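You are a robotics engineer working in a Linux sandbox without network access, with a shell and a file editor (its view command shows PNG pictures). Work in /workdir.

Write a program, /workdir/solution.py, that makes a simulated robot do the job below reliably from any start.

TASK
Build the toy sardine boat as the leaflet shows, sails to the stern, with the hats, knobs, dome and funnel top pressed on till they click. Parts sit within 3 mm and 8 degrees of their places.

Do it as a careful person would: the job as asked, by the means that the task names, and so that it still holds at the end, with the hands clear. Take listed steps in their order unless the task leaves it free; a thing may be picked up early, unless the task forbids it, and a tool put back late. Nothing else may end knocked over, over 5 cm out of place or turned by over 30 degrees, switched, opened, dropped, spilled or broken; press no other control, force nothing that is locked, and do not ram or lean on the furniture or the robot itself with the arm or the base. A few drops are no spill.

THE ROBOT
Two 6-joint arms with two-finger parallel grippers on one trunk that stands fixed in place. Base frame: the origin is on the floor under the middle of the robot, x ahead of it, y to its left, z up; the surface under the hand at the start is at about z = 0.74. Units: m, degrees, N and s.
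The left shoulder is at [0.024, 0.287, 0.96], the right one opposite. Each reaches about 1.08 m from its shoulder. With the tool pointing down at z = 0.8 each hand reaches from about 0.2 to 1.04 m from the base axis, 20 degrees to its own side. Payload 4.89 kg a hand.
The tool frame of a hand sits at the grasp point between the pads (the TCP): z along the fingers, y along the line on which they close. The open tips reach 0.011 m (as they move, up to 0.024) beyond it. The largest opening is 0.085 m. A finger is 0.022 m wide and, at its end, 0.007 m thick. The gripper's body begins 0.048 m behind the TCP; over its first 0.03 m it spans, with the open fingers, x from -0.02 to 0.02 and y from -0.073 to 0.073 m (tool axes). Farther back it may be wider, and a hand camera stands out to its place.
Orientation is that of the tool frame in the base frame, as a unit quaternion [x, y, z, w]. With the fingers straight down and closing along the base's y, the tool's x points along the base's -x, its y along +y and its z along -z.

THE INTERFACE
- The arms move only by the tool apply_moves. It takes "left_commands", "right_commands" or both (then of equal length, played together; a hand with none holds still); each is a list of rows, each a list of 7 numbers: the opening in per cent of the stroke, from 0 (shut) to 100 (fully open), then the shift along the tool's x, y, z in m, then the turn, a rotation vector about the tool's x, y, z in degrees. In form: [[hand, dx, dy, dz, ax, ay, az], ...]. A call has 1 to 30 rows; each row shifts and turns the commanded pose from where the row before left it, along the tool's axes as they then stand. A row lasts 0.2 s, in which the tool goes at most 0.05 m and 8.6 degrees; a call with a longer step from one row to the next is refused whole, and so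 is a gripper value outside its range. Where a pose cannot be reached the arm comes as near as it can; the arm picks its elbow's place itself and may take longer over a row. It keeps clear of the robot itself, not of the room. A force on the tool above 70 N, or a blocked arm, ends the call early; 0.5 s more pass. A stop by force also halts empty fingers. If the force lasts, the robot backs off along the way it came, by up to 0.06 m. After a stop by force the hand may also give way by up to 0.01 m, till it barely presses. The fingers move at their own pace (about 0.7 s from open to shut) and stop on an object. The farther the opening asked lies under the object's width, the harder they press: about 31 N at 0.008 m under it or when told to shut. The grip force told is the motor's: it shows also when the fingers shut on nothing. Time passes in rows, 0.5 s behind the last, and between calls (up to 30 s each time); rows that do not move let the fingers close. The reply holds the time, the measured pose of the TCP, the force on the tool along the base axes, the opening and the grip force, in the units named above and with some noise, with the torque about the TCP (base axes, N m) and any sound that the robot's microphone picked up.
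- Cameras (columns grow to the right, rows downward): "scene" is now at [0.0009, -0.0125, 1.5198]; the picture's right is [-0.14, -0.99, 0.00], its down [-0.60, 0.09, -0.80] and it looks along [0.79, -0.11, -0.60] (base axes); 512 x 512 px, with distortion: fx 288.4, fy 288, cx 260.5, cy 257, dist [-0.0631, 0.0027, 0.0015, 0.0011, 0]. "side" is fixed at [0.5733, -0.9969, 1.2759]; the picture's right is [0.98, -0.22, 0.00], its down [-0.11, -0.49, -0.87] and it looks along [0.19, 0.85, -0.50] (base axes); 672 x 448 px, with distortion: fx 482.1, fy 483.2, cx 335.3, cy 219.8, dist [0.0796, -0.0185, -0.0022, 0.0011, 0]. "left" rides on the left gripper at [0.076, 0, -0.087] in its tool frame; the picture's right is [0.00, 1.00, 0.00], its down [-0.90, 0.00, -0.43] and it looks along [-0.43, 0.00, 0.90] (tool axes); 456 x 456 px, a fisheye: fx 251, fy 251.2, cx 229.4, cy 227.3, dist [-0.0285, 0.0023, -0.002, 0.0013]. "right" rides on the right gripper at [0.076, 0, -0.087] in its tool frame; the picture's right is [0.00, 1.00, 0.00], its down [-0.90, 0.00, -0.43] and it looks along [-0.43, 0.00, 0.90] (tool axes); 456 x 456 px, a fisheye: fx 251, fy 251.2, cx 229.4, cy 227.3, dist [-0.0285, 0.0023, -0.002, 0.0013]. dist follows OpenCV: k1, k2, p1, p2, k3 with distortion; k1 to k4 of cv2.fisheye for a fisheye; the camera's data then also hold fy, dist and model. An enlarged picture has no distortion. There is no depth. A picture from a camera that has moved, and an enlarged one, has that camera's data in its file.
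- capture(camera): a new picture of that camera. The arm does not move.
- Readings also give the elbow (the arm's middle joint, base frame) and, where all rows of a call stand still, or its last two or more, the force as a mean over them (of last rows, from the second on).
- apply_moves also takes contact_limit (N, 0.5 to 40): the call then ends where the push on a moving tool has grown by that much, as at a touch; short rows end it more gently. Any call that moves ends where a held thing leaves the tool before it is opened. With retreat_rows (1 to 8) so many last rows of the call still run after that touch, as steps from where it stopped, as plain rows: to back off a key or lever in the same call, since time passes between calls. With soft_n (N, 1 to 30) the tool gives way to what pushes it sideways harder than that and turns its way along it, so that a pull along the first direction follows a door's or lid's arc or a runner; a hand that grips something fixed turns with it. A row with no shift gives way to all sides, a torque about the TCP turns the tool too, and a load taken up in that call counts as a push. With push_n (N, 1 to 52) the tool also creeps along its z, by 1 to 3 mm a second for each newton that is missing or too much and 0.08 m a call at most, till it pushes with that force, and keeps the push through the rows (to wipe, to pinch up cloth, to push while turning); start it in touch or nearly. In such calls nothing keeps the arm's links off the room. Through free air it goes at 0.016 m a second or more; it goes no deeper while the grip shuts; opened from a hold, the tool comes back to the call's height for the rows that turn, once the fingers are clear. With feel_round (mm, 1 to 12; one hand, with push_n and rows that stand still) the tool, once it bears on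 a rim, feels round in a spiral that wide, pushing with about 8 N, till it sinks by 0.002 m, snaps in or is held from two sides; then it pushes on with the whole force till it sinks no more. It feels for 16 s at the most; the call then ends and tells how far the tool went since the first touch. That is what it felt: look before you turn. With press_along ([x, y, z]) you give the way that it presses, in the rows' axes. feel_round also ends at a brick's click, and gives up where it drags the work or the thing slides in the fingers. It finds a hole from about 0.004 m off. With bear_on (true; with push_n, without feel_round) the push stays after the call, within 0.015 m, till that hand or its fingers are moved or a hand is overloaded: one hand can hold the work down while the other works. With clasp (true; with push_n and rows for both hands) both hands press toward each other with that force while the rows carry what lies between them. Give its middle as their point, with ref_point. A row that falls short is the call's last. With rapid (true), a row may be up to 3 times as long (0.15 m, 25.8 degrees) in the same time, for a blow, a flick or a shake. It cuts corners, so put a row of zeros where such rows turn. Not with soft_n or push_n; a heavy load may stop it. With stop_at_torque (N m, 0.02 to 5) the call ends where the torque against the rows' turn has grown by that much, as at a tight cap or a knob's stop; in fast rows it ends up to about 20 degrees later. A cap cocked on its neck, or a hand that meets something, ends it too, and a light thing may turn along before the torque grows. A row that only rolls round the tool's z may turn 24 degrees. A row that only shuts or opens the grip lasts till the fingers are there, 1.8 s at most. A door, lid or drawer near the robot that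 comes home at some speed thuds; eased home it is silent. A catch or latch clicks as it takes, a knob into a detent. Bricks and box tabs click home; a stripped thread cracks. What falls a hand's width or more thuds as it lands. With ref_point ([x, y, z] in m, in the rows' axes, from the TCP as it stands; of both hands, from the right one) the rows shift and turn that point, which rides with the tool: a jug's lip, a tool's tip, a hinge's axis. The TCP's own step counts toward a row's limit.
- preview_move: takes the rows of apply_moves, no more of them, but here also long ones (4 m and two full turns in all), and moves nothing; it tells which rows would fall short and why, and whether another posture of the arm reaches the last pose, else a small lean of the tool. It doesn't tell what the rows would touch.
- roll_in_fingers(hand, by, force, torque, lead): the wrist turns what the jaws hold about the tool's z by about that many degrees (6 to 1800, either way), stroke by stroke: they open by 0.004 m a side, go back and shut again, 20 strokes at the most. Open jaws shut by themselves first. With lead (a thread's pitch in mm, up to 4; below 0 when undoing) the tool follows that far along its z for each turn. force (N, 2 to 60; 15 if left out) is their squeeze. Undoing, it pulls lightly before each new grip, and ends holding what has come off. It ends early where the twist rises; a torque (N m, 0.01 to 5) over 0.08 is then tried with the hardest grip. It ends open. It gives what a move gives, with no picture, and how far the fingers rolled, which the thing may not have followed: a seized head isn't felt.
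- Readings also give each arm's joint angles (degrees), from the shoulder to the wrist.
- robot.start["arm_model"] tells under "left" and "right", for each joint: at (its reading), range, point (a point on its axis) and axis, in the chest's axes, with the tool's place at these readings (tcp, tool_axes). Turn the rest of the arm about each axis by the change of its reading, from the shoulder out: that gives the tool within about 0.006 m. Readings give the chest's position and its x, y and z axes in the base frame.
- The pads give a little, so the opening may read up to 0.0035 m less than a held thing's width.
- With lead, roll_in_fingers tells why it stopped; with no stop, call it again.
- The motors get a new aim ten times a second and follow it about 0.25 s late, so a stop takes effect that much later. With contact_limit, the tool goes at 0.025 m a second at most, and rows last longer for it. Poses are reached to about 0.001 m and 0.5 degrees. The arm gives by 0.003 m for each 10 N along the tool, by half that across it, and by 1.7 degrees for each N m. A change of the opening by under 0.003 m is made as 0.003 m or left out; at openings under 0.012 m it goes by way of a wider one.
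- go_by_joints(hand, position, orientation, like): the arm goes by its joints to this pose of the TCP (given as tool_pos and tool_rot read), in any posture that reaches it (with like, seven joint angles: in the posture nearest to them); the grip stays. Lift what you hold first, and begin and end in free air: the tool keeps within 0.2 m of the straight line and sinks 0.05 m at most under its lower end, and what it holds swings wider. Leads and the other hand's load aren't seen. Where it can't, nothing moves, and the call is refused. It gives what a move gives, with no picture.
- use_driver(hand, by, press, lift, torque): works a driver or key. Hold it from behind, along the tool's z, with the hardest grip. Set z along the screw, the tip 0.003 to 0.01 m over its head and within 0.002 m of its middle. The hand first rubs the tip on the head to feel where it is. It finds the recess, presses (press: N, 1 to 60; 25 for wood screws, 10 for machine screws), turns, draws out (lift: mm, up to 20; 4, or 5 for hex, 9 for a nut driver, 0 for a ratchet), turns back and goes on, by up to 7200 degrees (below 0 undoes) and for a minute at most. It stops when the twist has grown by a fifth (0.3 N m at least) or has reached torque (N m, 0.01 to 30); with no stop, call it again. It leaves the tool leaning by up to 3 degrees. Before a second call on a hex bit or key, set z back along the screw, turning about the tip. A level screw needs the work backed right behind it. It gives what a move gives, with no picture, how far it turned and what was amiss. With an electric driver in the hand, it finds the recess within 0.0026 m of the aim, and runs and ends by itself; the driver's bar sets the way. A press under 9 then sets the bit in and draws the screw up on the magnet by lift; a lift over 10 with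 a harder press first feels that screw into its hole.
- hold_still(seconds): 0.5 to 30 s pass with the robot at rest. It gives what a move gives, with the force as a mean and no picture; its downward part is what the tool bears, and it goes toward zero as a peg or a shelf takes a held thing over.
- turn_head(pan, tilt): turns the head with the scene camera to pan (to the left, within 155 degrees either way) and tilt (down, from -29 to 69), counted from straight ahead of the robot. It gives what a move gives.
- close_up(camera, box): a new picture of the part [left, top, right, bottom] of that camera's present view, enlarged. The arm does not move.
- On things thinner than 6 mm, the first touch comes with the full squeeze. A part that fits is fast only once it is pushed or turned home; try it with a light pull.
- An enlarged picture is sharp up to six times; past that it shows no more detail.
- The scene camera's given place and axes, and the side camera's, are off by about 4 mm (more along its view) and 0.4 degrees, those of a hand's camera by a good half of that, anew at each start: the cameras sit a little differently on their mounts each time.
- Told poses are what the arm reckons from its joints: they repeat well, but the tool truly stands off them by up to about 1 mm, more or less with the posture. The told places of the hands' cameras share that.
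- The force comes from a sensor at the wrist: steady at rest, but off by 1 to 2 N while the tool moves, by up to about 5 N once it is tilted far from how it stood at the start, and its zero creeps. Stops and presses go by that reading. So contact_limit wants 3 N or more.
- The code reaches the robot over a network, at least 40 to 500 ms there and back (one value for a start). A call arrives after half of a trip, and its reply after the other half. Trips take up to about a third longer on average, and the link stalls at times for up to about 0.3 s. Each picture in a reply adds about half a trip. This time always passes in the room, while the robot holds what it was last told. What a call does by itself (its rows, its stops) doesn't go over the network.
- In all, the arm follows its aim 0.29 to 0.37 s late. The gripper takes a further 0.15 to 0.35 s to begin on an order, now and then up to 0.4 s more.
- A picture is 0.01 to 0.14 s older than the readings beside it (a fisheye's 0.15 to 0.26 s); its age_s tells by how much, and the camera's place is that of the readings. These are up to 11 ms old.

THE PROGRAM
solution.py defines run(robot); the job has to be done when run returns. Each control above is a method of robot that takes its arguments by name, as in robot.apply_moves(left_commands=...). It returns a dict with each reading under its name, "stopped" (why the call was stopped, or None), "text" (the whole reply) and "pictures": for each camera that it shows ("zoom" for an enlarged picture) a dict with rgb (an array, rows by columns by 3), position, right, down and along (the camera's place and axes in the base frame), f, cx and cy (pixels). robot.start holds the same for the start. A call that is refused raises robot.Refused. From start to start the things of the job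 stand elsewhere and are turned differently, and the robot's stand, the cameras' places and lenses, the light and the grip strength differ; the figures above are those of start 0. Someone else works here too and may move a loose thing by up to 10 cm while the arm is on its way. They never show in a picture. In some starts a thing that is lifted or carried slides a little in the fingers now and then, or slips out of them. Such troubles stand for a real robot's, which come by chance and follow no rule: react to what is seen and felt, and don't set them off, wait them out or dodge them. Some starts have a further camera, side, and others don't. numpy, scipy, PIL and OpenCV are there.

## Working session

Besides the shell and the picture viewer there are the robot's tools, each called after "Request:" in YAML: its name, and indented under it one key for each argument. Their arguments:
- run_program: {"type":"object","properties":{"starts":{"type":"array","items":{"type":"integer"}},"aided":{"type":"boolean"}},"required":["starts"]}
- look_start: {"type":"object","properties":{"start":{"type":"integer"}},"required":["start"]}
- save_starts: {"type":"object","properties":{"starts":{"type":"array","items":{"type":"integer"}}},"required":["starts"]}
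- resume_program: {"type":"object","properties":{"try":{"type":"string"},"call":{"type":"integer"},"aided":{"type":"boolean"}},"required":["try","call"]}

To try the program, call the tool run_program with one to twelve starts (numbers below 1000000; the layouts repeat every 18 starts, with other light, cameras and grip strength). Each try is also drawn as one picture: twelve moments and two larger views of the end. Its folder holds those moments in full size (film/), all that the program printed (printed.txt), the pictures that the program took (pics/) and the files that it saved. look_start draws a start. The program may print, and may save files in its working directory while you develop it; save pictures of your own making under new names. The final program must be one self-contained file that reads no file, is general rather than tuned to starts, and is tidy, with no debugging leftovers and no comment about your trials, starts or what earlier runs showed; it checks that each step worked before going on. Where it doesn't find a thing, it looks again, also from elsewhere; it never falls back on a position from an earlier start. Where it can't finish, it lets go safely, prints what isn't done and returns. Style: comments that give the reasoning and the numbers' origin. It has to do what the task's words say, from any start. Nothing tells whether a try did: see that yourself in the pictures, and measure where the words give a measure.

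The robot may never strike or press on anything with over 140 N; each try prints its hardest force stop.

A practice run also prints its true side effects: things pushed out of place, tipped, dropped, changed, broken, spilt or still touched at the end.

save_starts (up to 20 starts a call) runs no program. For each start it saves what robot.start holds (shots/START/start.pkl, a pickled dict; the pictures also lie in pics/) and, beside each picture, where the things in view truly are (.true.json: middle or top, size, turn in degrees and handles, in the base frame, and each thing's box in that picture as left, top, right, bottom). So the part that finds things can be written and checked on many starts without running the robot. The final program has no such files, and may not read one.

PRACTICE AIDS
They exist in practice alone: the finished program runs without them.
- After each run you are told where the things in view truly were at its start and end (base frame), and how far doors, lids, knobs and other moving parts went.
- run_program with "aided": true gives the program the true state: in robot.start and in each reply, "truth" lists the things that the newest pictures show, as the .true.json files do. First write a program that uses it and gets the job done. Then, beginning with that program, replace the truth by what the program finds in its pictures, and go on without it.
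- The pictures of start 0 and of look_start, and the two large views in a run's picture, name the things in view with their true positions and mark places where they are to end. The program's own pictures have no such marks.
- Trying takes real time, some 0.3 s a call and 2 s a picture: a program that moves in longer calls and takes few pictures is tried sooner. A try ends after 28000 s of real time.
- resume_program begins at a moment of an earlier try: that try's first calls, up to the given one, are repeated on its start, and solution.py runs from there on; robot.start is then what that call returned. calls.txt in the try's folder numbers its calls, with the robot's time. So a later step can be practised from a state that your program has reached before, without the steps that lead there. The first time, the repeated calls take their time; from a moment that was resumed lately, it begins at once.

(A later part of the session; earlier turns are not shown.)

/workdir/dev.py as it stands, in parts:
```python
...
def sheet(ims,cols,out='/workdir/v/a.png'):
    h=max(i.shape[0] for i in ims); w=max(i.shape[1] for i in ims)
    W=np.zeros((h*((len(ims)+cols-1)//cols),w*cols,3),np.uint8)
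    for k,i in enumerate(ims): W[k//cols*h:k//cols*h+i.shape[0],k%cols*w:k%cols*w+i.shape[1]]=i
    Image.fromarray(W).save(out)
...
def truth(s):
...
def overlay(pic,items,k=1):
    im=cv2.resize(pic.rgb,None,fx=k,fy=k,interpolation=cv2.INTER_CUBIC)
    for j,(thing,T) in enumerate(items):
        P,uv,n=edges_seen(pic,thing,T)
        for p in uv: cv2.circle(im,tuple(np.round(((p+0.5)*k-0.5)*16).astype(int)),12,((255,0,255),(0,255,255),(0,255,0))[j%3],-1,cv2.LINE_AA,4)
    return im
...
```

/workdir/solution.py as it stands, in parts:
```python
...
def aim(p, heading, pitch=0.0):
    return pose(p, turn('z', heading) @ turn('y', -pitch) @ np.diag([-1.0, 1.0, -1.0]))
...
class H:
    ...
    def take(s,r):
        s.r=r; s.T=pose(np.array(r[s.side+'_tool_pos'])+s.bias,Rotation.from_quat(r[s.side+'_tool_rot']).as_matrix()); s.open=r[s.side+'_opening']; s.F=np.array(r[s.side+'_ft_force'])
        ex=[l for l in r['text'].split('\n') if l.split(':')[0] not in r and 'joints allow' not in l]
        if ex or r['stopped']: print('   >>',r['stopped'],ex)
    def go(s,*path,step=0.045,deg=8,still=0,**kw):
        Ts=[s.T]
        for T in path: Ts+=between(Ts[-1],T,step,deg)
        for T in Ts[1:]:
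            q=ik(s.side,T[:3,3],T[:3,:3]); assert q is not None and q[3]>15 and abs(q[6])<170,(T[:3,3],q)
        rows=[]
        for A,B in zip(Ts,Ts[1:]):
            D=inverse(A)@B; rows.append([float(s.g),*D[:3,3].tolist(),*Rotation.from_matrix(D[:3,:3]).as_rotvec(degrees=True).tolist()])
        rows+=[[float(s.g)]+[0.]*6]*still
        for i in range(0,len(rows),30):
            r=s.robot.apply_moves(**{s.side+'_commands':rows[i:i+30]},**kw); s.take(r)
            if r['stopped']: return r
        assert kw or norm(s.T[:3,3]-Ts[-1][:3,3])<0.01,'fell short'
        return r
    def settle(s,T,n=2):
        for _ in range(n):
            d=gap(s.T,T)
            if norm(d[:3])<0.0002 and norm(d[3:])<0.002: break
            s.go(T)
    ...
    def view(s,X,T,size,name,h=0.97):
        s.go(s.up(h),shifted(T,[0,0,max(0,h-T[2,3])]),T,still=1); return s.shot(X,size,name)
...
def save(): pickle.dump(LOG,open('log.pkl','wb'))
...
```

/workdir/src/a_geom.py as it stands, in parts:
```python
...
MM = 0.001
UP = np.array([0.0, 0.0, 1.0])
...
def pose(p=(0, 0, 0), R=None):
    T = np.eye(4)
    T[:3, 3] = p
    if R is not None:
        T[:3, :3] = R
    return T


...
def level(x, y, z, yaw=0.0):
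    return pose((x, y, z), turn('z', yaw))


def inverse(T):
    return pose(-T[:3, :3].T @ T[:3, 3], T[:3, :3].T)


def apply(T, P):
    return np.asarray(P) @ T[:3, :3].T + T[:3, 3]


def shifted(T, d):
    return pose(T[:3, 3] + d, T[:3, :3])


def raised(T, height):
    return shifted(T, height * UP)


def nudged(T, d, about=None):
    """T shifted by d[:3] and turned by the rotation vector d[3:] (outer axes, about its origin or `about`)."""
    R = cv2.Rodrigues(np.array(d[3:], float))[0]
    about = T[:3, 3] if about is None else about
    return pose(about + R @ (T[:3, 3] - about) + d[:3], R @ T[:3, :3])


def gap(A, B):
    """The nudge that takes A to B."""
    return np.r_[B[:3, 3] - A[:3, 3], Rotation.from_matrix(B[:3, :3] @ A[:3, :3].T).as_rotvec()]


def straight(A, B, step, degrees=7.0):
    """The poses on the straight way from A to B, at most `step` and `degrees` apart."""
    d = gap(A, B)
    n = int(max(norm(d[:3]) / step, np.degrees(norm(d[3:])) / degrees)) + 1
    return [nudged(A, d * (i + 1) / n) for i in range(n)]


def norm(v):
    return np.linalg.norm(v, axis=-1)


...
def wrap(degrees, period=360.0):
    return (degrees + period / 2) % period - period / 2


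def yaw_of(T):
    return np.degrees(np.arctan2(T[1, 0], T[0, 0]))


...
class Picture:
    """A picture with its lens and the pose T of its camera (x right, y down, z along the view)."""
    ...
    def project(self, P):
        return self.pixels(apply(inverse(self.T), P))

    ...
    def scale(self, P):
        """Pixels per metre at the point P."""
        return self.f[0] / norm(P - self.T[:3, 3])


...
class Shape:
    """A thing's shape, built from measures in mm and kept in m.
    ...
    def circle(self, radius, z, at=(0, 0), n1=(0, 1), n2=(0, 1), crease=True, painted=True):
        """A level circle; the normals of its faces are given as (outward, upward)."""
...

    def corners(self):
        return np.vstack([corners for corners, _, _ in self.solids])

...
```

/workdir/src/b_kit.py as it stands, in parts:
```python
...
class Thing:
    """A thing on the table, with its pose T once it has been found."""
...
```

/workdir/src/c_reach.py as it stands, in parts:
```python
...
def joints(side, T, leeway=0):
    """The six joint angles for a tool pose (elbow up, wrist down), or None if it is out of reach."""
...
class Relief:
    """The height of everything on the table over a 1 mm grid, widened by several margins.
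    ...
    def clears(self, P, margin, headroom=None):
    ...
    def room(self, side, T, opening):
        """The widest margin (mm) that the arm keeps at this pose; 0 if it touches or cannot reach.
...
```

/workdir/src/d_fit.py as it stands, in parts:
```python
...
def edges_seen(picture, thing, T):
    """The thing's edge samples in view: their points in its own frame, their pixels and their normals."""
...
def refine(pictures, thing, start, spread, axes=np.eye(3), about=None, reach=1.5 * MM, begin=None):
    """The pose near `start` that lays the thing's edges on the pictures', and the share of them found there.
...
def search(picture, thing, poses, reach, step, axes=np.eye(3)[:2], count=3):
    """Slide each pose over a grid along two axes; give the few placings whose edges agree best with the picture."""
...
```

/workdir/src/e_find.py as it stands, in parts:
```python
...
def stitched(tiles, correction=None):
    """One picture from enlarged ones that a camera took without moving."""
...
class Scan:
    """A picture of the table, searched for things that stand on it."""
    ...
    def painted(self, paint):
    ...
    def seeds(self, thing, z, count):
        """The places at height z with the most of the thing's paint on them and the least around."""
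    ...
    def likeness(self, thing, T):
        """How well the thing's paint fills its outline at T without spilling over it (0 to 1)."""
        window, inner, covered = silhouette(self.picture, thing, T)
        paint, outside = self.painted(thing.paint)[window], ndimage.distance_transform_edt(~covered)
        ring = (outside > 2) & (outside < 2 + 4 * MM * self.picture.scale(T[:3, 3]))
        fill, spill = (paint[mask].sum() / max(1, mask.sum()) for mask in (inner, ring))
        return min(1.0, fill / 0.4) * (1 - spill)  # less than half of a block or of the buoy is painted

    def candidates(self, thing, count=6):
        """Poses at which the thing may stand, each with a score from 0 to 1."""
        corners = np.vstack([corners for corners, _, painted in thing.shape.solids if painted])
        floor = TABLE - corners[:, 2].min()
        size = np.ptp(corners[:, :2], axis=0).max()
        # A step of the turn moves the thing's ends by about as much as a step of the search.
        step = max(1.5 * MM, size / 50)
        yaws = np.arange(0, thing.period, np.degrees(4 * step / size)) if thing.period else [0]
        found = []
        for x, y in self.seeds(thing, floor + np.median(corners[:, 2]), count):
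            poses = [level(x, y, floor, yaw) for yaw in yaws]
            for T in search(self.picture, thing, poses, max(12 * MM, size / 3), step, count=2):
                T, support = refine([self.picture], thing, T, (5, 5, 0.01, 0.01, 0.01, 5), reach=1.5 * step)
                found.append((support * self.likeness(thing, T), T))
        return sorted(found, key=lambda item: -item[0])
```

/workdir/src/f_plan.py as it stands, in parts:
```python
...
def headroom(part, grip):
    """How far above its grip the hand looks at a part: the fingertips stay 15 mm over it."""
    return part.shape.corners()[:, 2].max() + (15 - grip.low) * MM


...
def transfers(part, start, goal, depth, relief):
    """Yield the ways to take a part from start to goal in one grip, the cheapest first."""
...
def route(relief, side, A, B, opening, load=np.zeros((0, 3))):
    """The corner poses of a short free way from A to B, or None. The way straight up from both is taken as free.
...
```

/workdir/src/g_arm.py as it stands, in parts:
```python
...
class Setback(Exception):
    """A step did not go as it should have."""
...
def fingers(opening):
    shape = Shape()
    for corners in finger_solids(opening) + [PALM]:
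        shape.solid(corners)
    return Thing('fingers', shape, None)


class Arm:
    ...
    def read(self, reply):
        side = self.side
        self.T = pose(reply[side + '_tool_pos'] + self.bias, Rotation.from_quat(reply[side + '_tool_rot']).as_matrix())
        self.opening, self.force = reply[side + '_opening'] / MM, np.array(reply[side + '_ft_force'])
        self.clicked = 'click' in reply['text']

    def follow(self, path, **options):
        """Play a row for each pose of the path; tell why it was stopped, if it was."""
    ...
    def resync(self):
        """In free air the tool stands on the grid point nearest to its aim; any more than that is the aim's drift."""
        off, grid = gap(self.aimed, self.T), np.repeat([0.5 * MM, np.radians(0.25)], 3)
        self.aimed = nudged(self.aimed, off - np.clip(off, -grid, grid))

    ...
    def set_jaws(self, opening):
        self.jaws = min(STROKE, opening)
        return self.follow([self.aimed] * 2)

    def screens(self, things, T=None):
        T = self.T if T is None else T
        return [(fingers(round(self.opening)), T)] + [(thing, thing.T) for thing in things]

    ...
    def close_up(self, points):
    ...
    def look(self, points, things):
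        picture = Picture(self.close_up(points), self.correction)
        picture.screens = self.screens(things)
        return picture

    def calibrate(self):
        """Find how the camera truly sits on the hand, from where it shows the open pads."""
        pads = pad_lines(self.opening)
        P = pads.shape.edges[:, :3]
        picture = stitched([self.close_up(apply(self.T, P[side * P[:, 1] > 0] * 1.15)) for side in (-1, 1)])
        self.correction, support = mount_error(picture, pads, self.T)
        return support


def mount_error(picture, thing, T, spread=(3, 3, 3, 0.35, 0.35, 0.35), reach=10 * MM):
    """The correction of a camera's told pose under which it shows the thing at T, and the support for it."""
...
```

View /workdir/v/a.png

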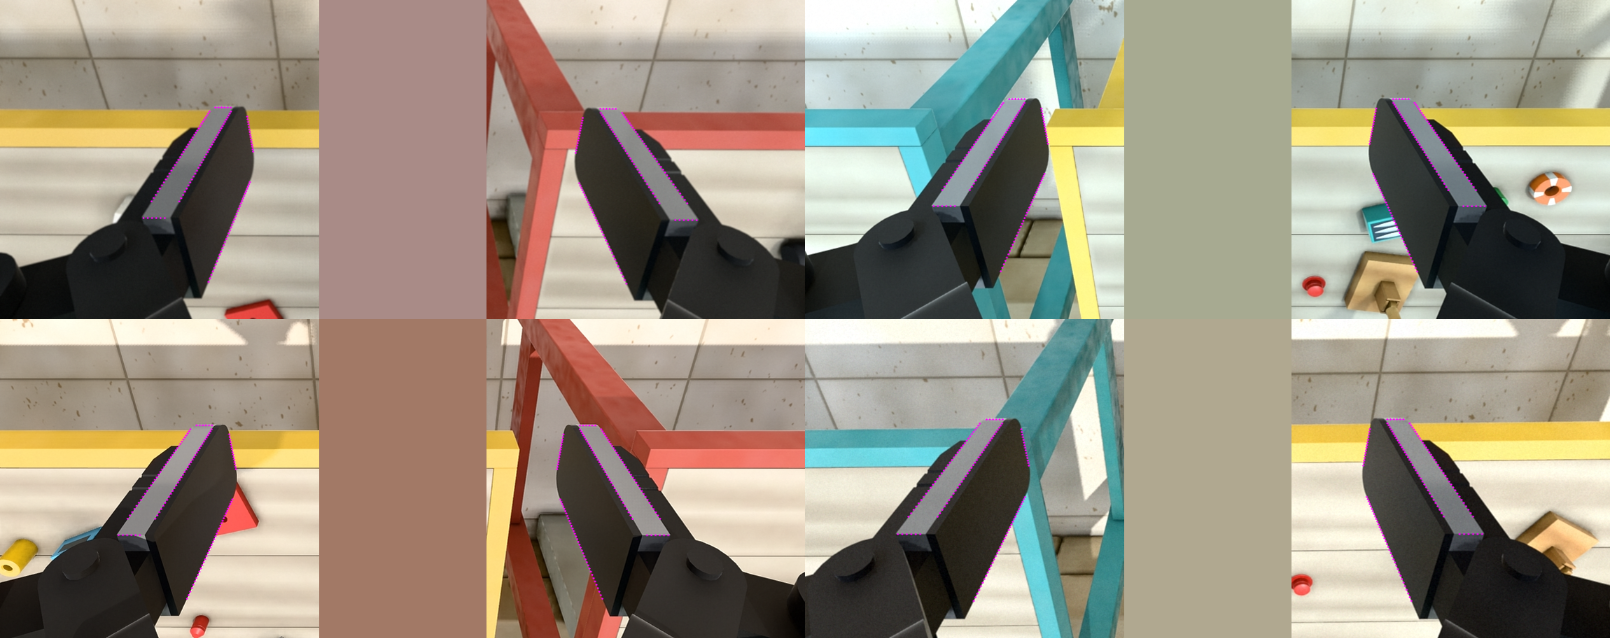

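```bash
cd /workdir; python3 - <<'E'
p='src/a_geom.py'; s=open(p).read()
s=s.replace('''    def corners(self):''','''    def carrying(self, riders):
        """This shape with other solids on it that hide its edges; riders are (shape, pose in this frame)."""
        whole = Shape()
        whole.edges = self.edges
        whole.solids = self.solids + [(apply(T, corners), planes @ inverse(T), False)
                                      for shape, T in riders for corners, planes, _ in shape.solids]
        return whole

    def corners(self):''')
open(p,'w').write(s)
p='src/d_fit.py'; s=open(p).read()
s+='''

def locate(pictures, thing, spread, reach, turns=(0,), axes=np.eye(3), about=None):
    """Like refine, from the best of several beginnings within `reach` of the thing's supposed pose."""
    poses = [thing.T @ level(0, 0, 0, yaw) for yaw in turns]
    begins = [thing.T] + search(pictures[0], thing, poses, reach, reach / 10)
    fits = [refine(pictures, thing, thing.T, spread, axes, about, 1.5 * MM, begin) for begin in begins]
    return max(fits, key=lambda fit: fit[1])
'''
open(p,'w').write(s)
E
cat > src/h_bench.py <<'E'


# ---------------------------------------------------------------------------
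# What is where
# ---------------------------------------------------------------------------

SURE, LIKELY = 0.55, 0.3  # scores of a find: no second look is needed; it is worth going there
SEEN = 0.45  # the share of a thing's edges that must show where a fit puts them
PARKED = {side: aim(mirror * (0.42, 0.6, 1.0), 0) for side, mirror in MIRROR.items()}  # out of the head's view


class Bench:
    """The robot, and what it knows of the things before it."""

    def __init__(self, robot):
        self.robot = robot
        self.arms = {side: Arm(robot, side) for side in MIRROR}
        self.hull, self.leaflet = Thing('hull', HULL, 'wood', 360), Thing('leaflet', LEAFLET, None)
        self.parts = kit(self.hull)
        self.sails = [part for part in self.parts if part.holder]
        self.head_correction = None

    def things(self, *left_out):
        everything = [self.hull, self.leaflet, *self.parts, *(sail.holder for sail in self.sails)]
        return [thing for thing in everything if thing.T is not None and thing not in left_out]

    def held(self):
        return [arm.part for arm in self.arms.values() if arm.part]

    def loose(self):
        return [part for part in self.parts if not part.placed and part not in self.held()]

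    def aboard(self):
        return [part for part in self.parts if part.placed]

    def boat(self):
        """The hull with what it carries so far, as one thing to look for."""
        boat = Thing('boat', HULL.carrying([(p.shape, inverse(self.hull.T) @ p.T) for p in self.aboard()]), 'wood', 360)
        boat.T = self.hull.T
        return boat

    def set_hull(self, T):
        for part in self.aboard():
            part.T = T @ inverse(self.hull.T) @ part.T
        self.hull.T = T

    def travel(self, arm, goal):
        """Take one arm to a pose, with the other one parked."""
        if goal is not PARKED[arm.side]:
            self.park(*(other for other in self.arms.values() if other is not arm))
        load = apply(arm.hold, arm.part.shape.edges[::5, :3]) if arm.part else np.zeros((0, 3))
        way = route(Relief(self.things(arm.part)), arm.side, arm.aimed, goal, arm.jaws or arm.opening, load)
        if way is None:
            raise Setback(f'the {arm.side} arm has no free way')
        arm.travel(way)

    def park(self, *arms):
        for arm in arms:
            if norm(arm.aimed[:3, 3] - PARKED[arm.side][:3, 3]) > 0.01:
                self.travel(arm, PARKED[arm.side])

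    def calibrate(self):
        for arm in self.arms.values():
            arm.jaws = STROKE
            for heading in (0, 40, -40):
                self.travel(arm, PARKED[arm.side] @ level(0, 0, 0, heading) if heading else PARKED[arm.side])
                if arm.calibrate() > 0.75:
                    break
            else:
                raise Setback(f"the {arm.side} hand's camera does not show its pads clearly")

    def look_down(self, point, height, extent):
        """A picture of a square of the table from the hand nearest to it, or None if neither gets there."""
        corners = point + extent / 2 * np.array([(1, 1, 0), (1, -1, 0), (-1, 1, 0), (-1, -1, 0)])
        for arm in sorted(self.arms.values(), key=lambda arm: norm(ARM_BASE * MIRROR[arm.side] - point)):
            for back, pitch, heading in itertools.product((0.05, 0.12, 0.2), (0, 15), (0, 30, -30)):
                T = aim(point + (-back - 0.12, 0, height), heading, pitch)
                if not arm.part and joints(arm.side, T) is not None and Relief(self.things()).room(arm.side, T, STROKE):
                    arm.jaws = STROKE
                    self.travel(arm, T)
                    return arm, corners
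        return None, corners

    def sight_hull(self, pictures, spread, reach):
        for picture in pictures:
            picture.screens = [item for item in picture.screens if item[0] not in (self.hull, *self.aboard())]
        boat = self.boat()
        T, support = refine(pictures, boat, boat.T, spread, about=boat.T[:3, 3])
        if support < 0.7:
            T, support = locate(pictures, boat, spread, reach, (-2, 0, 2))
        if support < SEEN:
            raise Setback('the hull is not where it was')
        self.set_hull(T)
        for picture in pictures:
            picture.screens += [(thing, thing.T) for thing in (self.hull, *self.aboard())]

    def overview(self):
        """Find the hull and the leaflet; give the head's enlarged picture of the table round them."""
        self.park(*self.arms.values())
        boat = self.boat() if self.aboard() else self.hull
        for pan in (0, 25, -25):
            self.robot.turn_head(pan=pan, tilt=42)
            wide = Picture(self.robot.capture(camera='scene')['pictures']['scene'], self.head_correction)
            for _, T in Scan(wide, (0.5, -0.6), (1.15, 0.6)).candidates(boat, 2)[:3:2]:
                tiles = []
                for y in (0.48, 0.16, -0.16, -0.48):
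                    point = np.array([0.83, T[1, 3] + y, TABLE])
                    uv, half = wide.project(point), max(43, 0.21 * wide.scale(point))
                    box = np.clip(np.r_[uv - half, uv + half], 0, wide.size[0]).round().astype(int).tolist()
                    tiles.append(self.robot.close_up(camera='scene', box=box)['pictures']['zoom'])
                picture = stitched(tiles, self.head_correction)
                found = Scan(picture, T[:2, 3] - 0.25, T[:2, 3] + 0.25).candidates(boat, 1)
                if found and found[0][0] > LIKELY:
                    self.set_hull(found[0][1])
                    self.find_leaflet(wide)
                    return picture
        raise Setback('the hull is not to be seen')

    def find_leaflet(self, wide):
        x, y = self.hull.T[:2, 3]
        poses = [level(x + 0.2, y, TABLE, yaw) for yaw in range(-28, 29, 4)]
        T, support = max((refine([wide], self.leaflet, T, (10, 10, 0.01, 0.01, 0.01, 3), reach=10 * MM)
                          for T in search(wide, self.leaflet, poses, 0.3, 0.008)), key=lambda fit: fit[1])
        self.leaflet.T = T if support > SURE else None

    def find_sails(self, scan, scores):
        """Find the holders, and tell by the outline above each which sail it holds and which way that points."""
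        picture, finds = scan.picture, []
        for score, T in scan.candidates(self.sails[0].holder):
            for sail, yaw in itertools.product(self.sails, (0, 180)):
                stand = T @ level(0, 0, 0, yaw)
                if score > 0.7 * LIKELY and sail in self.loose():
                    upright = raised(stand, PLATE)
                    seen, support = refine([picture], sail, upright, (0.5, 0.5, 0.3, 1.5, 1.5, 2), reach=5 * MM)
                    finds.append((min(support, 1.5 * score), support, sail, stand, seen))
            if score > LIKELY:
                for sail in self.sails:  # an empty holder is still in the way
                    if sail not in self.loose() and norm(sail.holder.T[:3, 3] - T[:3, 3]) < 0.05:
                        sail.holder.T = T
        for score, _, sail, stand, seen in sorted(finds, key=lambda find: -find[1]):
            others = [s.holder.T for s in self.sails if s is not sail and s.holder.T is not None]
            if sail.T is None and score > LIKELY and all(norm(T[:3, 3] - stand[:3, 3]) > 0.05 for T in others):
                sail.T, sail.holder.T, scores[sail] = seen, stand, score

    def find_parts(self, picture, low, high, scores):
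        """Look in a picture for the loose parts that are not yet sure; the best matches claim their places first."""
        scan = Scan(picture, low, high)
        unsure = [part for part in self.loose() if scores.get(part, 0) < SURE]
        kept = [item for item in picture.screens if item[0].name == 'fingers']
        picture.screens = kept + [(thing, thing.T) for thing in self.things(*unsure)]
        if any(sail.T is None for sail in self.sails):
            self.find_sails(scan, scores)
        unsure = [part for part in unsure if not part.holder]
        picture.screens = kept + [(thing, thing.T) for thing in self.things(*unsure)]
        finds = [(score, part, T) for part in unsure for score, T in scan.candidates(part)]
        finds += [(scores[part], part, part.T) for part in unsure if part.T is not None]
        for part in unsure:
            part.T = None
        for score, part, T in sorted(finds, key=lambda find: -find[0]):
            if part.T is None and score > LIKELY and Relief(self.things(self.leaflet)).clears(T[None, :3, 3], 4, -1):
                part.T, scores[part] = T, score

    def survey(self):
        """Find everything anew: with the head first, then from above with a hand for what is still in doubt."""
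        picture = self.overview()
        for part in self.loose():
            part.T = None
            if part.holder:
                part.holder.T = None
        low, high = np.array([0.58, self.hull.T[1, 3] - 0.64]), np.array([1.12, self.hull.T[1, 3] + 0.64])
        if self.head_correction is None:
            # The head's camera is off by up to 10 mm on the table; the hull, measured by a hand, sets it right.
            arm, corners = self.look_down(self.hull.T[:3, 3], 0.24, 0.3)
            halves = [self.hull.shape.corners()[side * self.hull.shape.corners()[:, 0] > -0.05] for side in (-1, 1)]
            self.sight_hull([arm.look(apply(self.hull.T, P), []) for P in halves], (8, 8, 1, 0.2, 0.2, 2), 15 * MM)
            self.head_correction, _ = mount_error(picture, self.hull, self.hull.T, (4, 4, 6, 0.4, 0.4, 0.4), 20 * MM)
            picture.T = picture.told @ self.head_correction
        scores = {}
        self.find_parts(picture, low, high, scores)
        for y in (0, -0.3, 0.3, -0.5, 0.5):
            if all(scores.get(part, 0) >= (LIKELY if part.holder else SURE) for part in self.loose()):
                break
            point = np.array([0.92, self.hull.T[1, 3] + y, TABLE])
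            arm, corners = self.look_down(point, 0.3, 0.34)
            if arm:
                self.find_parts(arm.look(corners, []), np.maximum(low, point[:2] - 0.3),
                                np.minimum(high, point[:2] + 0.3), scores)
E
cat > src/i_job.py <<'E'


# ---------------------------------------------------------------------------
# Building the boat
# ---------------------------------------------------------------------------

def upright(T):
    return level(*T[:3, 3], yaw_of(T))


class Job(Bench):
    def visibility(self, arm, thing, T):
        """The share of a thing that other things would leave in view of the camera from a tool pose."""
        counts = [len(edges_seen(arm.view(things, T), thing, thing.T)[0]) for things in (self.things(), [])]
        return counts[0] / max(counts[1], 30)

    def pictures_of(self, arm, thing):
        """A close-up of a thing, and one more of its top if it is tall."""
        P = apply(thing.T, thing.shape.corners())
        views = [P[P[:, 2] > P[:, 2].max() - 0.03], P] if np.ptp(P[:, 2]) > 0.1 else [P]
        around = 8 * MM * np.array([(1, 1, 0), (1, -1, 0), (-1, 1, 0), (-1, -1, 0)])
        return [arm.look((P[:, None] + around).reshape(-1, 3), self.things()) for P in views]

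    def sight(self, arm, part):
        """Measure a loose part from close by."""
        pictures = self.pictures_of(arm, part)
        if part.holder:
            T, support = locate(pictures, part, (4, 4, 0.7, 2, 2, 4), 8 * MM)
        else:
            T, support = locate(pictures, part, (5, 5, 0.7, 0.05, 0.05, 5), 8 * MM, (-4, 0, 4) if part.period else (0,))
        if support < SEEN:
            raise Setback(f'the {part.name} is not where it was')
        part.T = T

    def pick(self, part, transfer):
        arm, grip = self.arms[transfer.side], transfer.grip
        tool_on_part = inverse(part.T) @ transfer.pick
        arm.jaws = min(STROKE, grip.width + PLAY)
        hovers = [raised(transfer.pick, headroom(part, grip) + 0.02 * k) for k in range(6)]
        hovers = [T for T in hovers if joints(arm.side, T, 3) is not None]
        self.travel(arm, max(hovers, key=lambda T: min(0.8, self.visibility(arm, part, T))))
        self.sight(arm, part)
        tool = part.T @ tool_on_part
        above = raised(tool, headroom(part, grip) - 8 * MM)
        arm.go(straight(arm.aimed, above, 0.02))
        if arm.follow(straight(above, tool, 4 * MM) + [tool], contact_limit=4):
            arm.go(straight(arm.aimed, above, 0.01))
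            raise Setback(f'the fingers met something beside the {part.name}')
        arm.resync()
        arm.set_jaws(0)
        # The jaws centre the part and turn it square to them.
        arm.part, arm.hold = part, inverse(arm.T) @ part.T
        arm.hold = nudged(arm.hold, [0, -apply(arm.hold, (0, 0, grip.low * MM))[1], 0, 0, 0, 0])
        if not -4 < arm.opening - grip.width < 3:
            self.release(arm, grip, headroom(part, grip))
            raise Setback(f'the jaws did not close on the {part.name}')
        lifted = raised(upright(part.T) @ inverse(arm.hold), 1 * MM)
        arm.go(straight(arm.aimed, lifted, 2 * MM) + straight(lifted, raised(lifted, 0.03 if part.holder else 0.01), 6 * MM))

    def release(self, arm, grip, rise):
        arm.part = None
        arm.set_jaws(grip.width + RELEASE)
        arm.resync()
        arm.go(straight(arm.aimed, raised(arm.aimed, rise), 0.01))

    def check_hold(self, arm, pictures, grip):
        """Measure how the part sits in the fingers."""
        part = arm.part
        part.T = arm.T @ arm.hold
        centre = apply(part.T, (0, 0, (grip.low + 3) * MM))
        spread = (1.5, 0.3, 1.5, 1, 2, 3) if part.holder else (1.5, 0.3, 1, 0.4, 1, 0.5)
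        T, support = refine(pictures, part, part.T, spread, arm.T[:3, :3], centre, (4 if part.holder else 1.5) * MM)
        if support < SEEN:
            raise Setback(f'the {part.name} has moved in the fingers')
        part.T, arm.hold = T, inverse(arm.T) @ T

    def line_up(self, arm, place, grip):
        """Look at the part in the hand and at where it goes."""
        part, things = arm.part, self.things()
        seat = place.host.T @ place.seat
        box = np.array(list(itertools.product((-1, 1), (-1, 1), (0, 1))))
        mouth = apply(seat, box * (0.015, 0.015, place.depth) + (0, 0, max(0, place.depth - 0.02)) * (1 - box[:, 2:]))
        P = apply(part.T, part.shape.corners())
        pictures = [arm.look(np.vstack([mouth, P[P[:, 2] < part.T[2, 3] + 0.06]]), things)]
        if part.holder:
            pictures.append(arm.look(P, things))
        elif place.host is self.hull:
            pictures.append(arm.look(apply(self.hull.T, np.r_[place.seat[:2, 3], 0] + box * (0.1, 0.06, 0.02)), things))
        elif place.host.holder:
            pictures.append(arm.look(apply(place.host.T, place.host.shape.corners()), things))
        self.check_hold(arm, pictures, grip)
        for picture in pictures:
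            picture.screens = arm.screens(things)
        if place.host is self.hull:
            self.sight_hull(pictures, (2, 2, 0.7, 0.25, 0.25, 0.6), 10 * MM)
        else:
            lean = 1.5 if place.host.shape in (MIZZEN, MAIN) else 0.7
            T, support = locate(pictures, place.host, (1.5, 1.5, 0.6, lean, lean, 3), 5 * MM)
            if support < SEEN:
                raise Setback(f'the {place.host.name} is not where it was')
            place.host.T = T

    def press(self, arm, zero):
        """Press straight down, harder step by step, till it clicks."""
        give = arm.T[:3, :3] @ np.diag(GIVE) @ arm.T[:3, :3].T
        arm.aimed = shifted(arm.T, -give @ (arm.force - zero))
        for force in (8, 14, 20, 26, 32, 38, 44, 50, 50, 50):
            goal = shifted(arm.aimed, give @ (arm.force - zero - force * UP))
            arm.follow(straight(arm.aimed, goal, 2 * MM) + [goal] * 2)
            if arm.clicked:
                break
        clicked = arm.clicked
        arm.follow(straight(arm.aimed, arm.T, 2 * MM) + [arm.T] * 2)
        return clicked

    def put(self, arm, place, transfer):
        part, grip = arm.part, transfer.grip
        yaw = yaw_of(inverse(place.host.T @ place.seat) @ transfer.put @ transfer.hold)
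        seat = place.seat @ level(0, 0, 0, yaw)

        def tool(height):
            return place.host.T @ raised(seat, height) @ inverse(arm.hold)

        self.travel(arm, tool(place.depth + HOVER))
        for attempt in range(4):
            self.line_up(arm, place, grip)
            arm.settle(tool(place.depth + 3 * MM))
            zero, end = arm.force, (grip.drop - 1) * MM
            heights = np.r_[np.arange(place.depth + 2 * MM, max(end, place.depth - 4 * MM), -1.25 * MM),
                            np.arange(place.depth - 4 * MM, end, -3 * MM), end, end]
            drift = arm.aimed[:3, 3] - tool(place.depth + 3 * MM)[:3, 3]
            arm.follow([shifted(tool(h), drift * (1, 1, 0)) for h in heights], contact_limit=5)
            left = (inverse(place.host.T @ seat) @ arm.T @ arm.hold)[2, 3]
            if part.clicks and left < place.depth - 1 * MM:
                clicked = arm.clicked or self.press(arm, zero)
                break
            if left < (grip.drop + 1.2) * MM:
                break
            arm.go(straight(arm.aimed, tool(place.depth + HOVER), 5 * MM))
        else:
            raise Setback(f'the {part.name} does not go on')
        part.T = place.host.T @ seat
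        self.release(arm, grip, headroom(part, grip) - 5 * MM)
        part.placed = True
        T, support = locate(self.pictures_of(arm, part), part, (1, 1, 2, 1.5, 1.5, 3), 4 * MM)
        if support > SEEN:
            part.T = T

    def fit(self, part):
        place = part.place
        transfer = next(transfers(part, part.T, place.host.T @ place.seat, place.depth, Relief(self.things(part))), None)
        if transfer is None:
            raise Setback(f'no grip takes the {part.name} to its place')
        self.pick(part, transfer)
        self.put(self.arms[transfer.side], place, transfer)

    def build(self):
        self.calibrate()
        self.survey()
        for part in self.parts:
            self.fit(part)
        self.park(*self.arms.values())


def run(robot):
    Job(robot).build()
E
cat > src/z_debug.py <<'E'


# ======== development only ========
import pickle, time, traceback
from PIL import Image
np.set_printoptions(precision=1, suppress=True, linewidth=200)
D6 = np.array([1e3, 1e3, 1e3, 57.296, 57.296, 57.296])
DBG = dict(calls=0, n=0, log=[], depth=0, last=None)
def say(*a):
    DBG['log'].append(' '.join(str(x) for x in a))
def flush():
    open('log.txt', 'w').write('\n'.join(DBG['log']) + '\n')
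def draw(pictures, thing, T, tag):
    ims = []
    for pic in pictures:
        im = pic.rgb.copy()
        for p in edges_seen(pic, thing, T)[1]:
            cv2.circle(im, tuple(np.round(p * 16).astype(int)), 10, (255, 0, 255), -1, cv2.LINE_AA, 4)
        ims.append(im)
    h = max(i.shape[0] for i in ims)
    DBG['n'] += 1
    Image.fromarray(np.hstack([np.pad(i, ((0, h - len(i)), (0, 0), (0, 0))) for i in ims])).save(f"f{DBG['n']:03d}.jpg", quality=88)
    pickle.dump(dict(pics=[dict(rgb=cv2.imencode('.png', p.rgb)[1], f=p.f, centre=p.centre, T=p.T, told=p.told, screens=[(t.name, S) for t, S in p.screens]) for p in pictures], name=thing.name, T=T, prior=thing.T), open(f"f{DBG['n']:03d}.pkl", 'wb'))
    return f"f{DBG['n']:03d}"
def wrap_fit(name):
    inner = globals()[name]
    def outer(pictures, thing, *a, **k):
        DBG['depth'] += 1
        try: T, s = inner(pictures, thing, *a, **k)
        finally: DBG['depth'] -= 1
        if not DBG['depth']:
            say(f'   {name} {thing.name} s={s:.2f} d=', gap(thing.T, T) * D6, draw(pictures, thing, T, name))
        return T, s
    globals()[name] = outer
def quiet(owner, name):
    inner = getattr(owner, name) if owner else globals()[name]
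    def outer(*a, **k):
        DBG['depth'] += 1
        try: return inner(*a, **k)
        finally: DBG['depth'] -= 1
    setattr(owner, name, outer) if owner else globals().__setitem__(name, outer)
wrap_fit('refine'); wrap_fit('locate')
quiet(Scan, 'candidates'); quiet(Bench, 'find_leaflet'); quiet(Bench, 'find_sails'); quiet(None, 'mount_error')
def after(owner, name, f, before=None):
    inner = getattr(owner, name)
    def outer(self, *a, **k):
        if before: before(self, *a, **k)
        r = inner(self, *a, **k)
        if f: f(self, r, *a, **k)
        return r
    setattr(owner, name, outer)
after(Arm, 'calibrate', lambda s, r: say('calib', s.side, round(r, 2), gap(np.eye(4), s.correction) * D6))
def _found(s, r, picture, low, high, scores):
    im = picture.rgb.copy()
    for t in s.things():
        for p in edges_seen(picture, t, t.T)[1]:
            cv2.circle(im, tuple(np.round(p * 16).astype(int)), 8, (255, 0, 255), -1, cv2.LINE_AA, 4)
    DBG['n'] += 1
    Image.fromarray(im).save(f"f{DBG['n']:03d}.jpg")
    say('found', f"f{DBG['n']:03d}", *[f"{p.name}:{scores.get(p, 0):.2f}" for p in s.loose() if scores.get(p, 0) < 0.65])
after(Bench, 'find_parts', _found)
after(Bench, 'survey', lambda s, r: say('survey', *[f'{t.name}={t.T[0,3]*1e3:.0f},{t.T[1,3]*1e3:.0f},{yaw_of(t.T):.0f}' for t in s.things()]))
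def _pick(s, part, t):
    say(f' pick {part.name} {t.side} {tuple(t.grip)} pitch {-np.degrees(np.arcsin(t.pick[2,0])):.0f} cost {t.cost:.1f} at', part.T[:3, 3] * 1e3, 'call', DBG['calls'])
after(Job, 'pick', None, _pick)
def _state(s, part):
    flush()
    keep = s.robot
    s.robot = None
    state = dict(T={t.name: t.T for t in s.things()}, placed=[p.name for p in s.aboard()], head=s.head_correction,
                 arms={k: (a.bias, a.correction, a.aimed, a.jaws) for k, a in s.arms.items()})
    s.robot = keep
    pickle.dump(state, open(f"state{DBG['calls']}.pkl", 'wb'))
    say(f"== {part.name} call {DBG['calls']} t={time.time() - DBG['t0']:.0f}")
after(Job, 'fit', None, _state)
def _follow(s, r, path, **k):
    if k or r or len(path) < 5 or s.clicked:
        say(f'     {s.side[0]} n={len(path)} {k or ""} {r or ""} short', (s.T[:3, 3] - path[-1][:3, 3]) * 1e3, 'F', s.force, f'open {s.opening:.1f}', *DBG['extra'])
after(Arm, 'follow', _follow)
class Spy:
    def __init__(s, robot): s._r = robot
    def __getattr__(s, n):
        v = getattr(s._r, n)
        if not callable(v) or n == 'Refused': return v
        def call(**k):
            DBG['calls'] += 1
            r = v(**k)
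            DBG['extra'] = [l[:150] for l in r['text'].split('\n') if l.split(':')[0] not in r and 'joints allow' not in l and l.strip()]
            DBG['extra'] += [f'{k}={r[k]}' for k in r if 'sound' in k or 'hear' in k]
            if DBG['extra'] and n == 'apply_moves' and len(list(k.values())[0]) >= 5 and 'contact_limit' not in k: say('     !', DBG['extra'])
            return r
        return call
_run = run
def run(robot):
    DBG['t0'] = time.time()
    try: _run(Spy(robot))
    except Exception as e:
        say(traceback.format_exc()); print('EXC', repr(e))
    say('end', DBG['calls'], round(time.time() - DBG['t0']))
    flush()
E
cat > mk.sh <<'E'
#!/bin/bash
# mk.sh [final]
cd /workdir
if [ "$1" = final ]; then cat src/[a-y]_*.py > solution.py; else cat src/[a-z]_*.py > solution.py; fi
python3 -c "import ast;ast.parse(open('solution.py').read())" && wc -l solution.py
E
chmod +x mk.sh; ./mk.sh; cat > t2.py <<'E'
exec(open('dev.py').read())
for s in range(180,189,2):
    L=pickle.load(open(f'runs/014_start{s}/log.pkl','rb'))
    pic=stitched([l['pic'] for l in L if l['name']=='tile']); wide=Picture([l['pic'] for l in L if l['name']=='wide'][0])
    hull,parts=truth(s); t0=time.time()
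    b=Bench.__new__(Bench); b.arms={}; b.hull,b.leaflet=Thing('hull',HULL,'wood',360),Thing('leaflet',LEAFLET,None); b.parts=kit(b.hull); b.sails=[p for p in b.parts if p.holder]
    c=Scan(wide,(.5,-.6),(1.15,.6)).candidates(b.hull,2); print([(round(float(a),2),(gap(hull.T,T)*D6)[[0,1,5]].round().tolist()) for a,T in c])
    b.hull.T=hull.T; b.find_leaflet(wide); X,sup=mount_error(pic,hull,hull.T,(4,4,6,.4,.4,.4),20*MM); pic.T=pic.told@X
    sc={}; b.find_parts(pic,np.array([.58,hull.T[1,3]-.64]),np.array([1.12,hull.T[1,3]+.64]),sc)
    print(s,sup,[(p.name[:5],round(float(sc.get(p,0)),2),None if p.T is None or q.T is None else round(norm(p.T[:2,3]-q.T[:2,3])*1e3), round(wrap(yaw_of(p.T)-yaw_of(q.T))) if p.holder and p.T is not None else '') for p,q in zip(b.parts,parts)],time.time()-t0)
E
python3 t2.py | tr -d "' "
```

```text
1530 solution.py
[(0.87,[11.0,-2.0,-0.0]),(0.87,[11.0,-2.0,-0.0]),(0.87,[11.0,-2.0,-0.0]),(0.87,[11.0,-2.0,-0.0])]
1800.8662176[(cabin,0.97,4,),(wheel,0.88,2,),(roof,0.99,4,),(funne,0.95,1,),(radar,0.68,1,),(funne,0.96,2,),(afts,0.98,1,),(fore,0.96,2,),(lifeb,0.81,1,),(green,0.96,2,),(redl,0.93,2,),(skipp,0.81,4,),(deckh,0.77,4,),(white,0.88,None,),(redh,0.89,None,),(mizze,0.8,2,-1),(main,0.87,3,0),(blue,0.81,None,),(gold,0.89,None,)]18.06242609024048
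[(0.84,[4.0,-6.0,-0.0]),(0.82,[5.0,-6.0,-1.0]),(0.82,[5.0,-6.0,-1.0]),(0.82,[5.0,-5.0,-1.0])]
1820.82152325[(cabin,0.87,3,),(wheel,0.91,2,),(roof,0.82,2,),(funne,0.93,0,),(radar,0.74,1,),(funne,0.98,2,),(afts,0.94,2,),(fore,0.9,1,),(lifeb,0.81,1,),(green,0.95,1,),(redl,0.92,2,),(skipp,0.86,1,),(deckh,0.85,1,),(white,0.83,None,),(redh,0.86,None,),(mizze,0.8,1,0),(main,0.8,2,-1),(blue,0.85,None,),(gold,0.83,None,)]17.745254516601562
[(0.77,[10.0,4.0,0.0]),(0.77,[10.0,4.0,0.0]),(0.77,[10.0,4.0,-0.0]),(0.77,[10.0,4.0,0.0])]
1840.83689857[(cabin,0.86,2,),(wheel,1.0,2,),(roof,0.97,2,),(funne,0.94,2,),(radar,0.65,2,),(funne,0.98,2,),(afts,0.7,2,),(fore,0.54,797,),(lifeb,0.84,2,),(green,0.94,1,),(redl,0.94,1,),(skipp,0.8,2,),(deckh,0.8,2,),(white,0.83,None,),(redh,0.89,None,),(mizze,0.8,1,0),(main,0.89,4,-1),(blue,0.83,None,),(gold,0.85,None,)]18.285295009613037
[(0.81,[1.0,1.0,1.0]),(0.81,[2.0,1.0,1.0]),(0.81,[2.0,1.0,1.0]),(0.8,[2.0,1.0,1.0])]
1860.8665257[(cabin,0.95,0,),(wheel,0.93,0,),(roof,0.85,0,),(funne,0.97,0,),(radar,0.75,1,),(funne,0.98,0,),(afts,0.92,0,),(fore,0.89,0,),(lifeb,0.81,1,),(green,0.93,0,),(redl,0.95,0,),(skipp,0.79,0,),(deckh,0.85,0,),(white,0.83,None,),(redh,0.88,None,),(mizze,0.82,0,1),(main,0.83,1,0),(blue,0.83,None,),(gold,0.89,None,)]16.71551537513733
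[(0.76,[-1.0,-4.0,1.0]),(0.76,[-1.0,-4.0,0.0]),(0.75,[-1.0,-4.0,0.0]),(0.75,[-1.0,-4.0,0.0])]
1880.8583522[(cabin,0.9,2,),(wheel,0.97,1,),(roof,0.88,1,),(funne,0.86,3,),(radar,0.64,2,),(funne,0.99,3,),(afts,0.94,198,),(fore,0.88,196,),(lifeb,0.8,0,),(green,0.93,0,),(redl,0.94,2,),(skipp,0.81,0,),(deckh,0.76,2,),(white,0.0,None,),(redh,0.87,None,),(mizze,0.85,2,0),(main,0.79,1,0),(blue,0.83,None,),(gold,0.84,None,)]16.89126229286194
```

```bash
cd /workdir; wc -l src/*.py; cat > t3.py <<'E'
exec(open('dev.py').read())
ims=[]
for s,name in ((184,'aft sardine block'),(188,'white hat')):
    L=pickle.load(open(f'runs/014_start{s}/log.pkl','rb'))
    pic=stitched([l['pic'] for l in L if l['name']=='tile']); wide=Picture([l['pic'] for l in L if l['name']=='wide'][0])
    hull,parts=truth(s); p=[q for q in parts if q.name==name][0]
    b=Bench.__new__(Bench); b.hull,b.leaflet=hull,Thing('leaflet',LEAFLET,None); b.find_leaflet(wide)
    X,sup=mount_error(pic,hull,hull.T,(4,4,6,.4,.4,.4),20*MM); pic.T=pic.told@X
    pic.screens=[(hull,hull.T),(b.leaflet,b.leaflet.T)]+[(q.holder,q.holder.T) for q in parts if q.holder]+[(q,q.T) for q in parts if q.holder]
    sc=Scan(pic,np.array([.58,hull.T[1,3]-.64]),np.array([1.12,hull.T[1,3]+.64]))
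    print(sc.seeds(p,.75,12).round(2).tolist())
    c=sc.candidates(p); print([(round(float(a),2),round(float(sc.likeness(p,T)),2),T[:2,3].round(3).tolist()) for a,T in c])
    im=overlay(pic,[(p,T) for a,T in c[:6]]); im[sc.painted(p.paint)>0]=(255,255,0); ims.append(im[:,300:2100])
sheet(ims,1)
E
python3 t3.py
```

```text
  282 src/a_geom.py
  148 src/b_kit.py
  151 src/c_reach.py
  131 src/d_fit.py
  114 src/e_find.py
  106 src/f_plan.py
  145 src/g_arm.py
  187 src/h_bench.py
  166 src/i_job.py
  100 src/z_debug.py
 1530 total
[[0.68, -0.18], [0.72, 0.09], [0.58, -0.69], [0.73, -0.21], [0.74, -0.19]]
[(0.7, 1.0, [0.705, -0.192]), (0.57, 0.96, [0.705, -0.19]), (0.54, 0.93, [0.567, -0.688]), (0.54, 0.99, [0.744, 0.089]), (0.52, 0.89, [0.576, -0.698]), (0.48, 0.97, [0.743, 0.089]), (0.44, 0.74, [0.715, -0.195]), (0.31, 0.68, [0.714, -0.197]), (0.26, 0.49, [0.722, -0.198]), (0.13, 0.33, [0.721, -0.185])]
[[0.87, 0.52], [0.64, 0.76], [1.12, 0.65], [0.69, 0.38], [0.65, -0.01], [0.92, -0.32], [0.65, 0.06], [0.63, 0.52], [0.76, 0.43], [0.76, 0.46], [0.71, 0.46], [0.71, 0.43]]
[(0.37, 1.0, [0.687, 0.378]), (0.21, 0.78, [0.576, 0.33]), (0.2, 0.77, [0.581, 0.297]), (0.19, 0.86, [0.876, 0.538]), (0.16, 0.82, [0.876, 0.525]), (0.11, 0.73, [0.647, 0.772]), (0.08, 0.56, [0.576, 0.313]), (0.07, 0.56, [0.576, 0.31]), (0.06, 0.69, [0.647, 0.752]), (0.06, 0.68, [0.675, -0.512]), (0.05, 0.62, [0.669, -0.512]), (0.03, 0.17, [0.709, 0.392])]
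```

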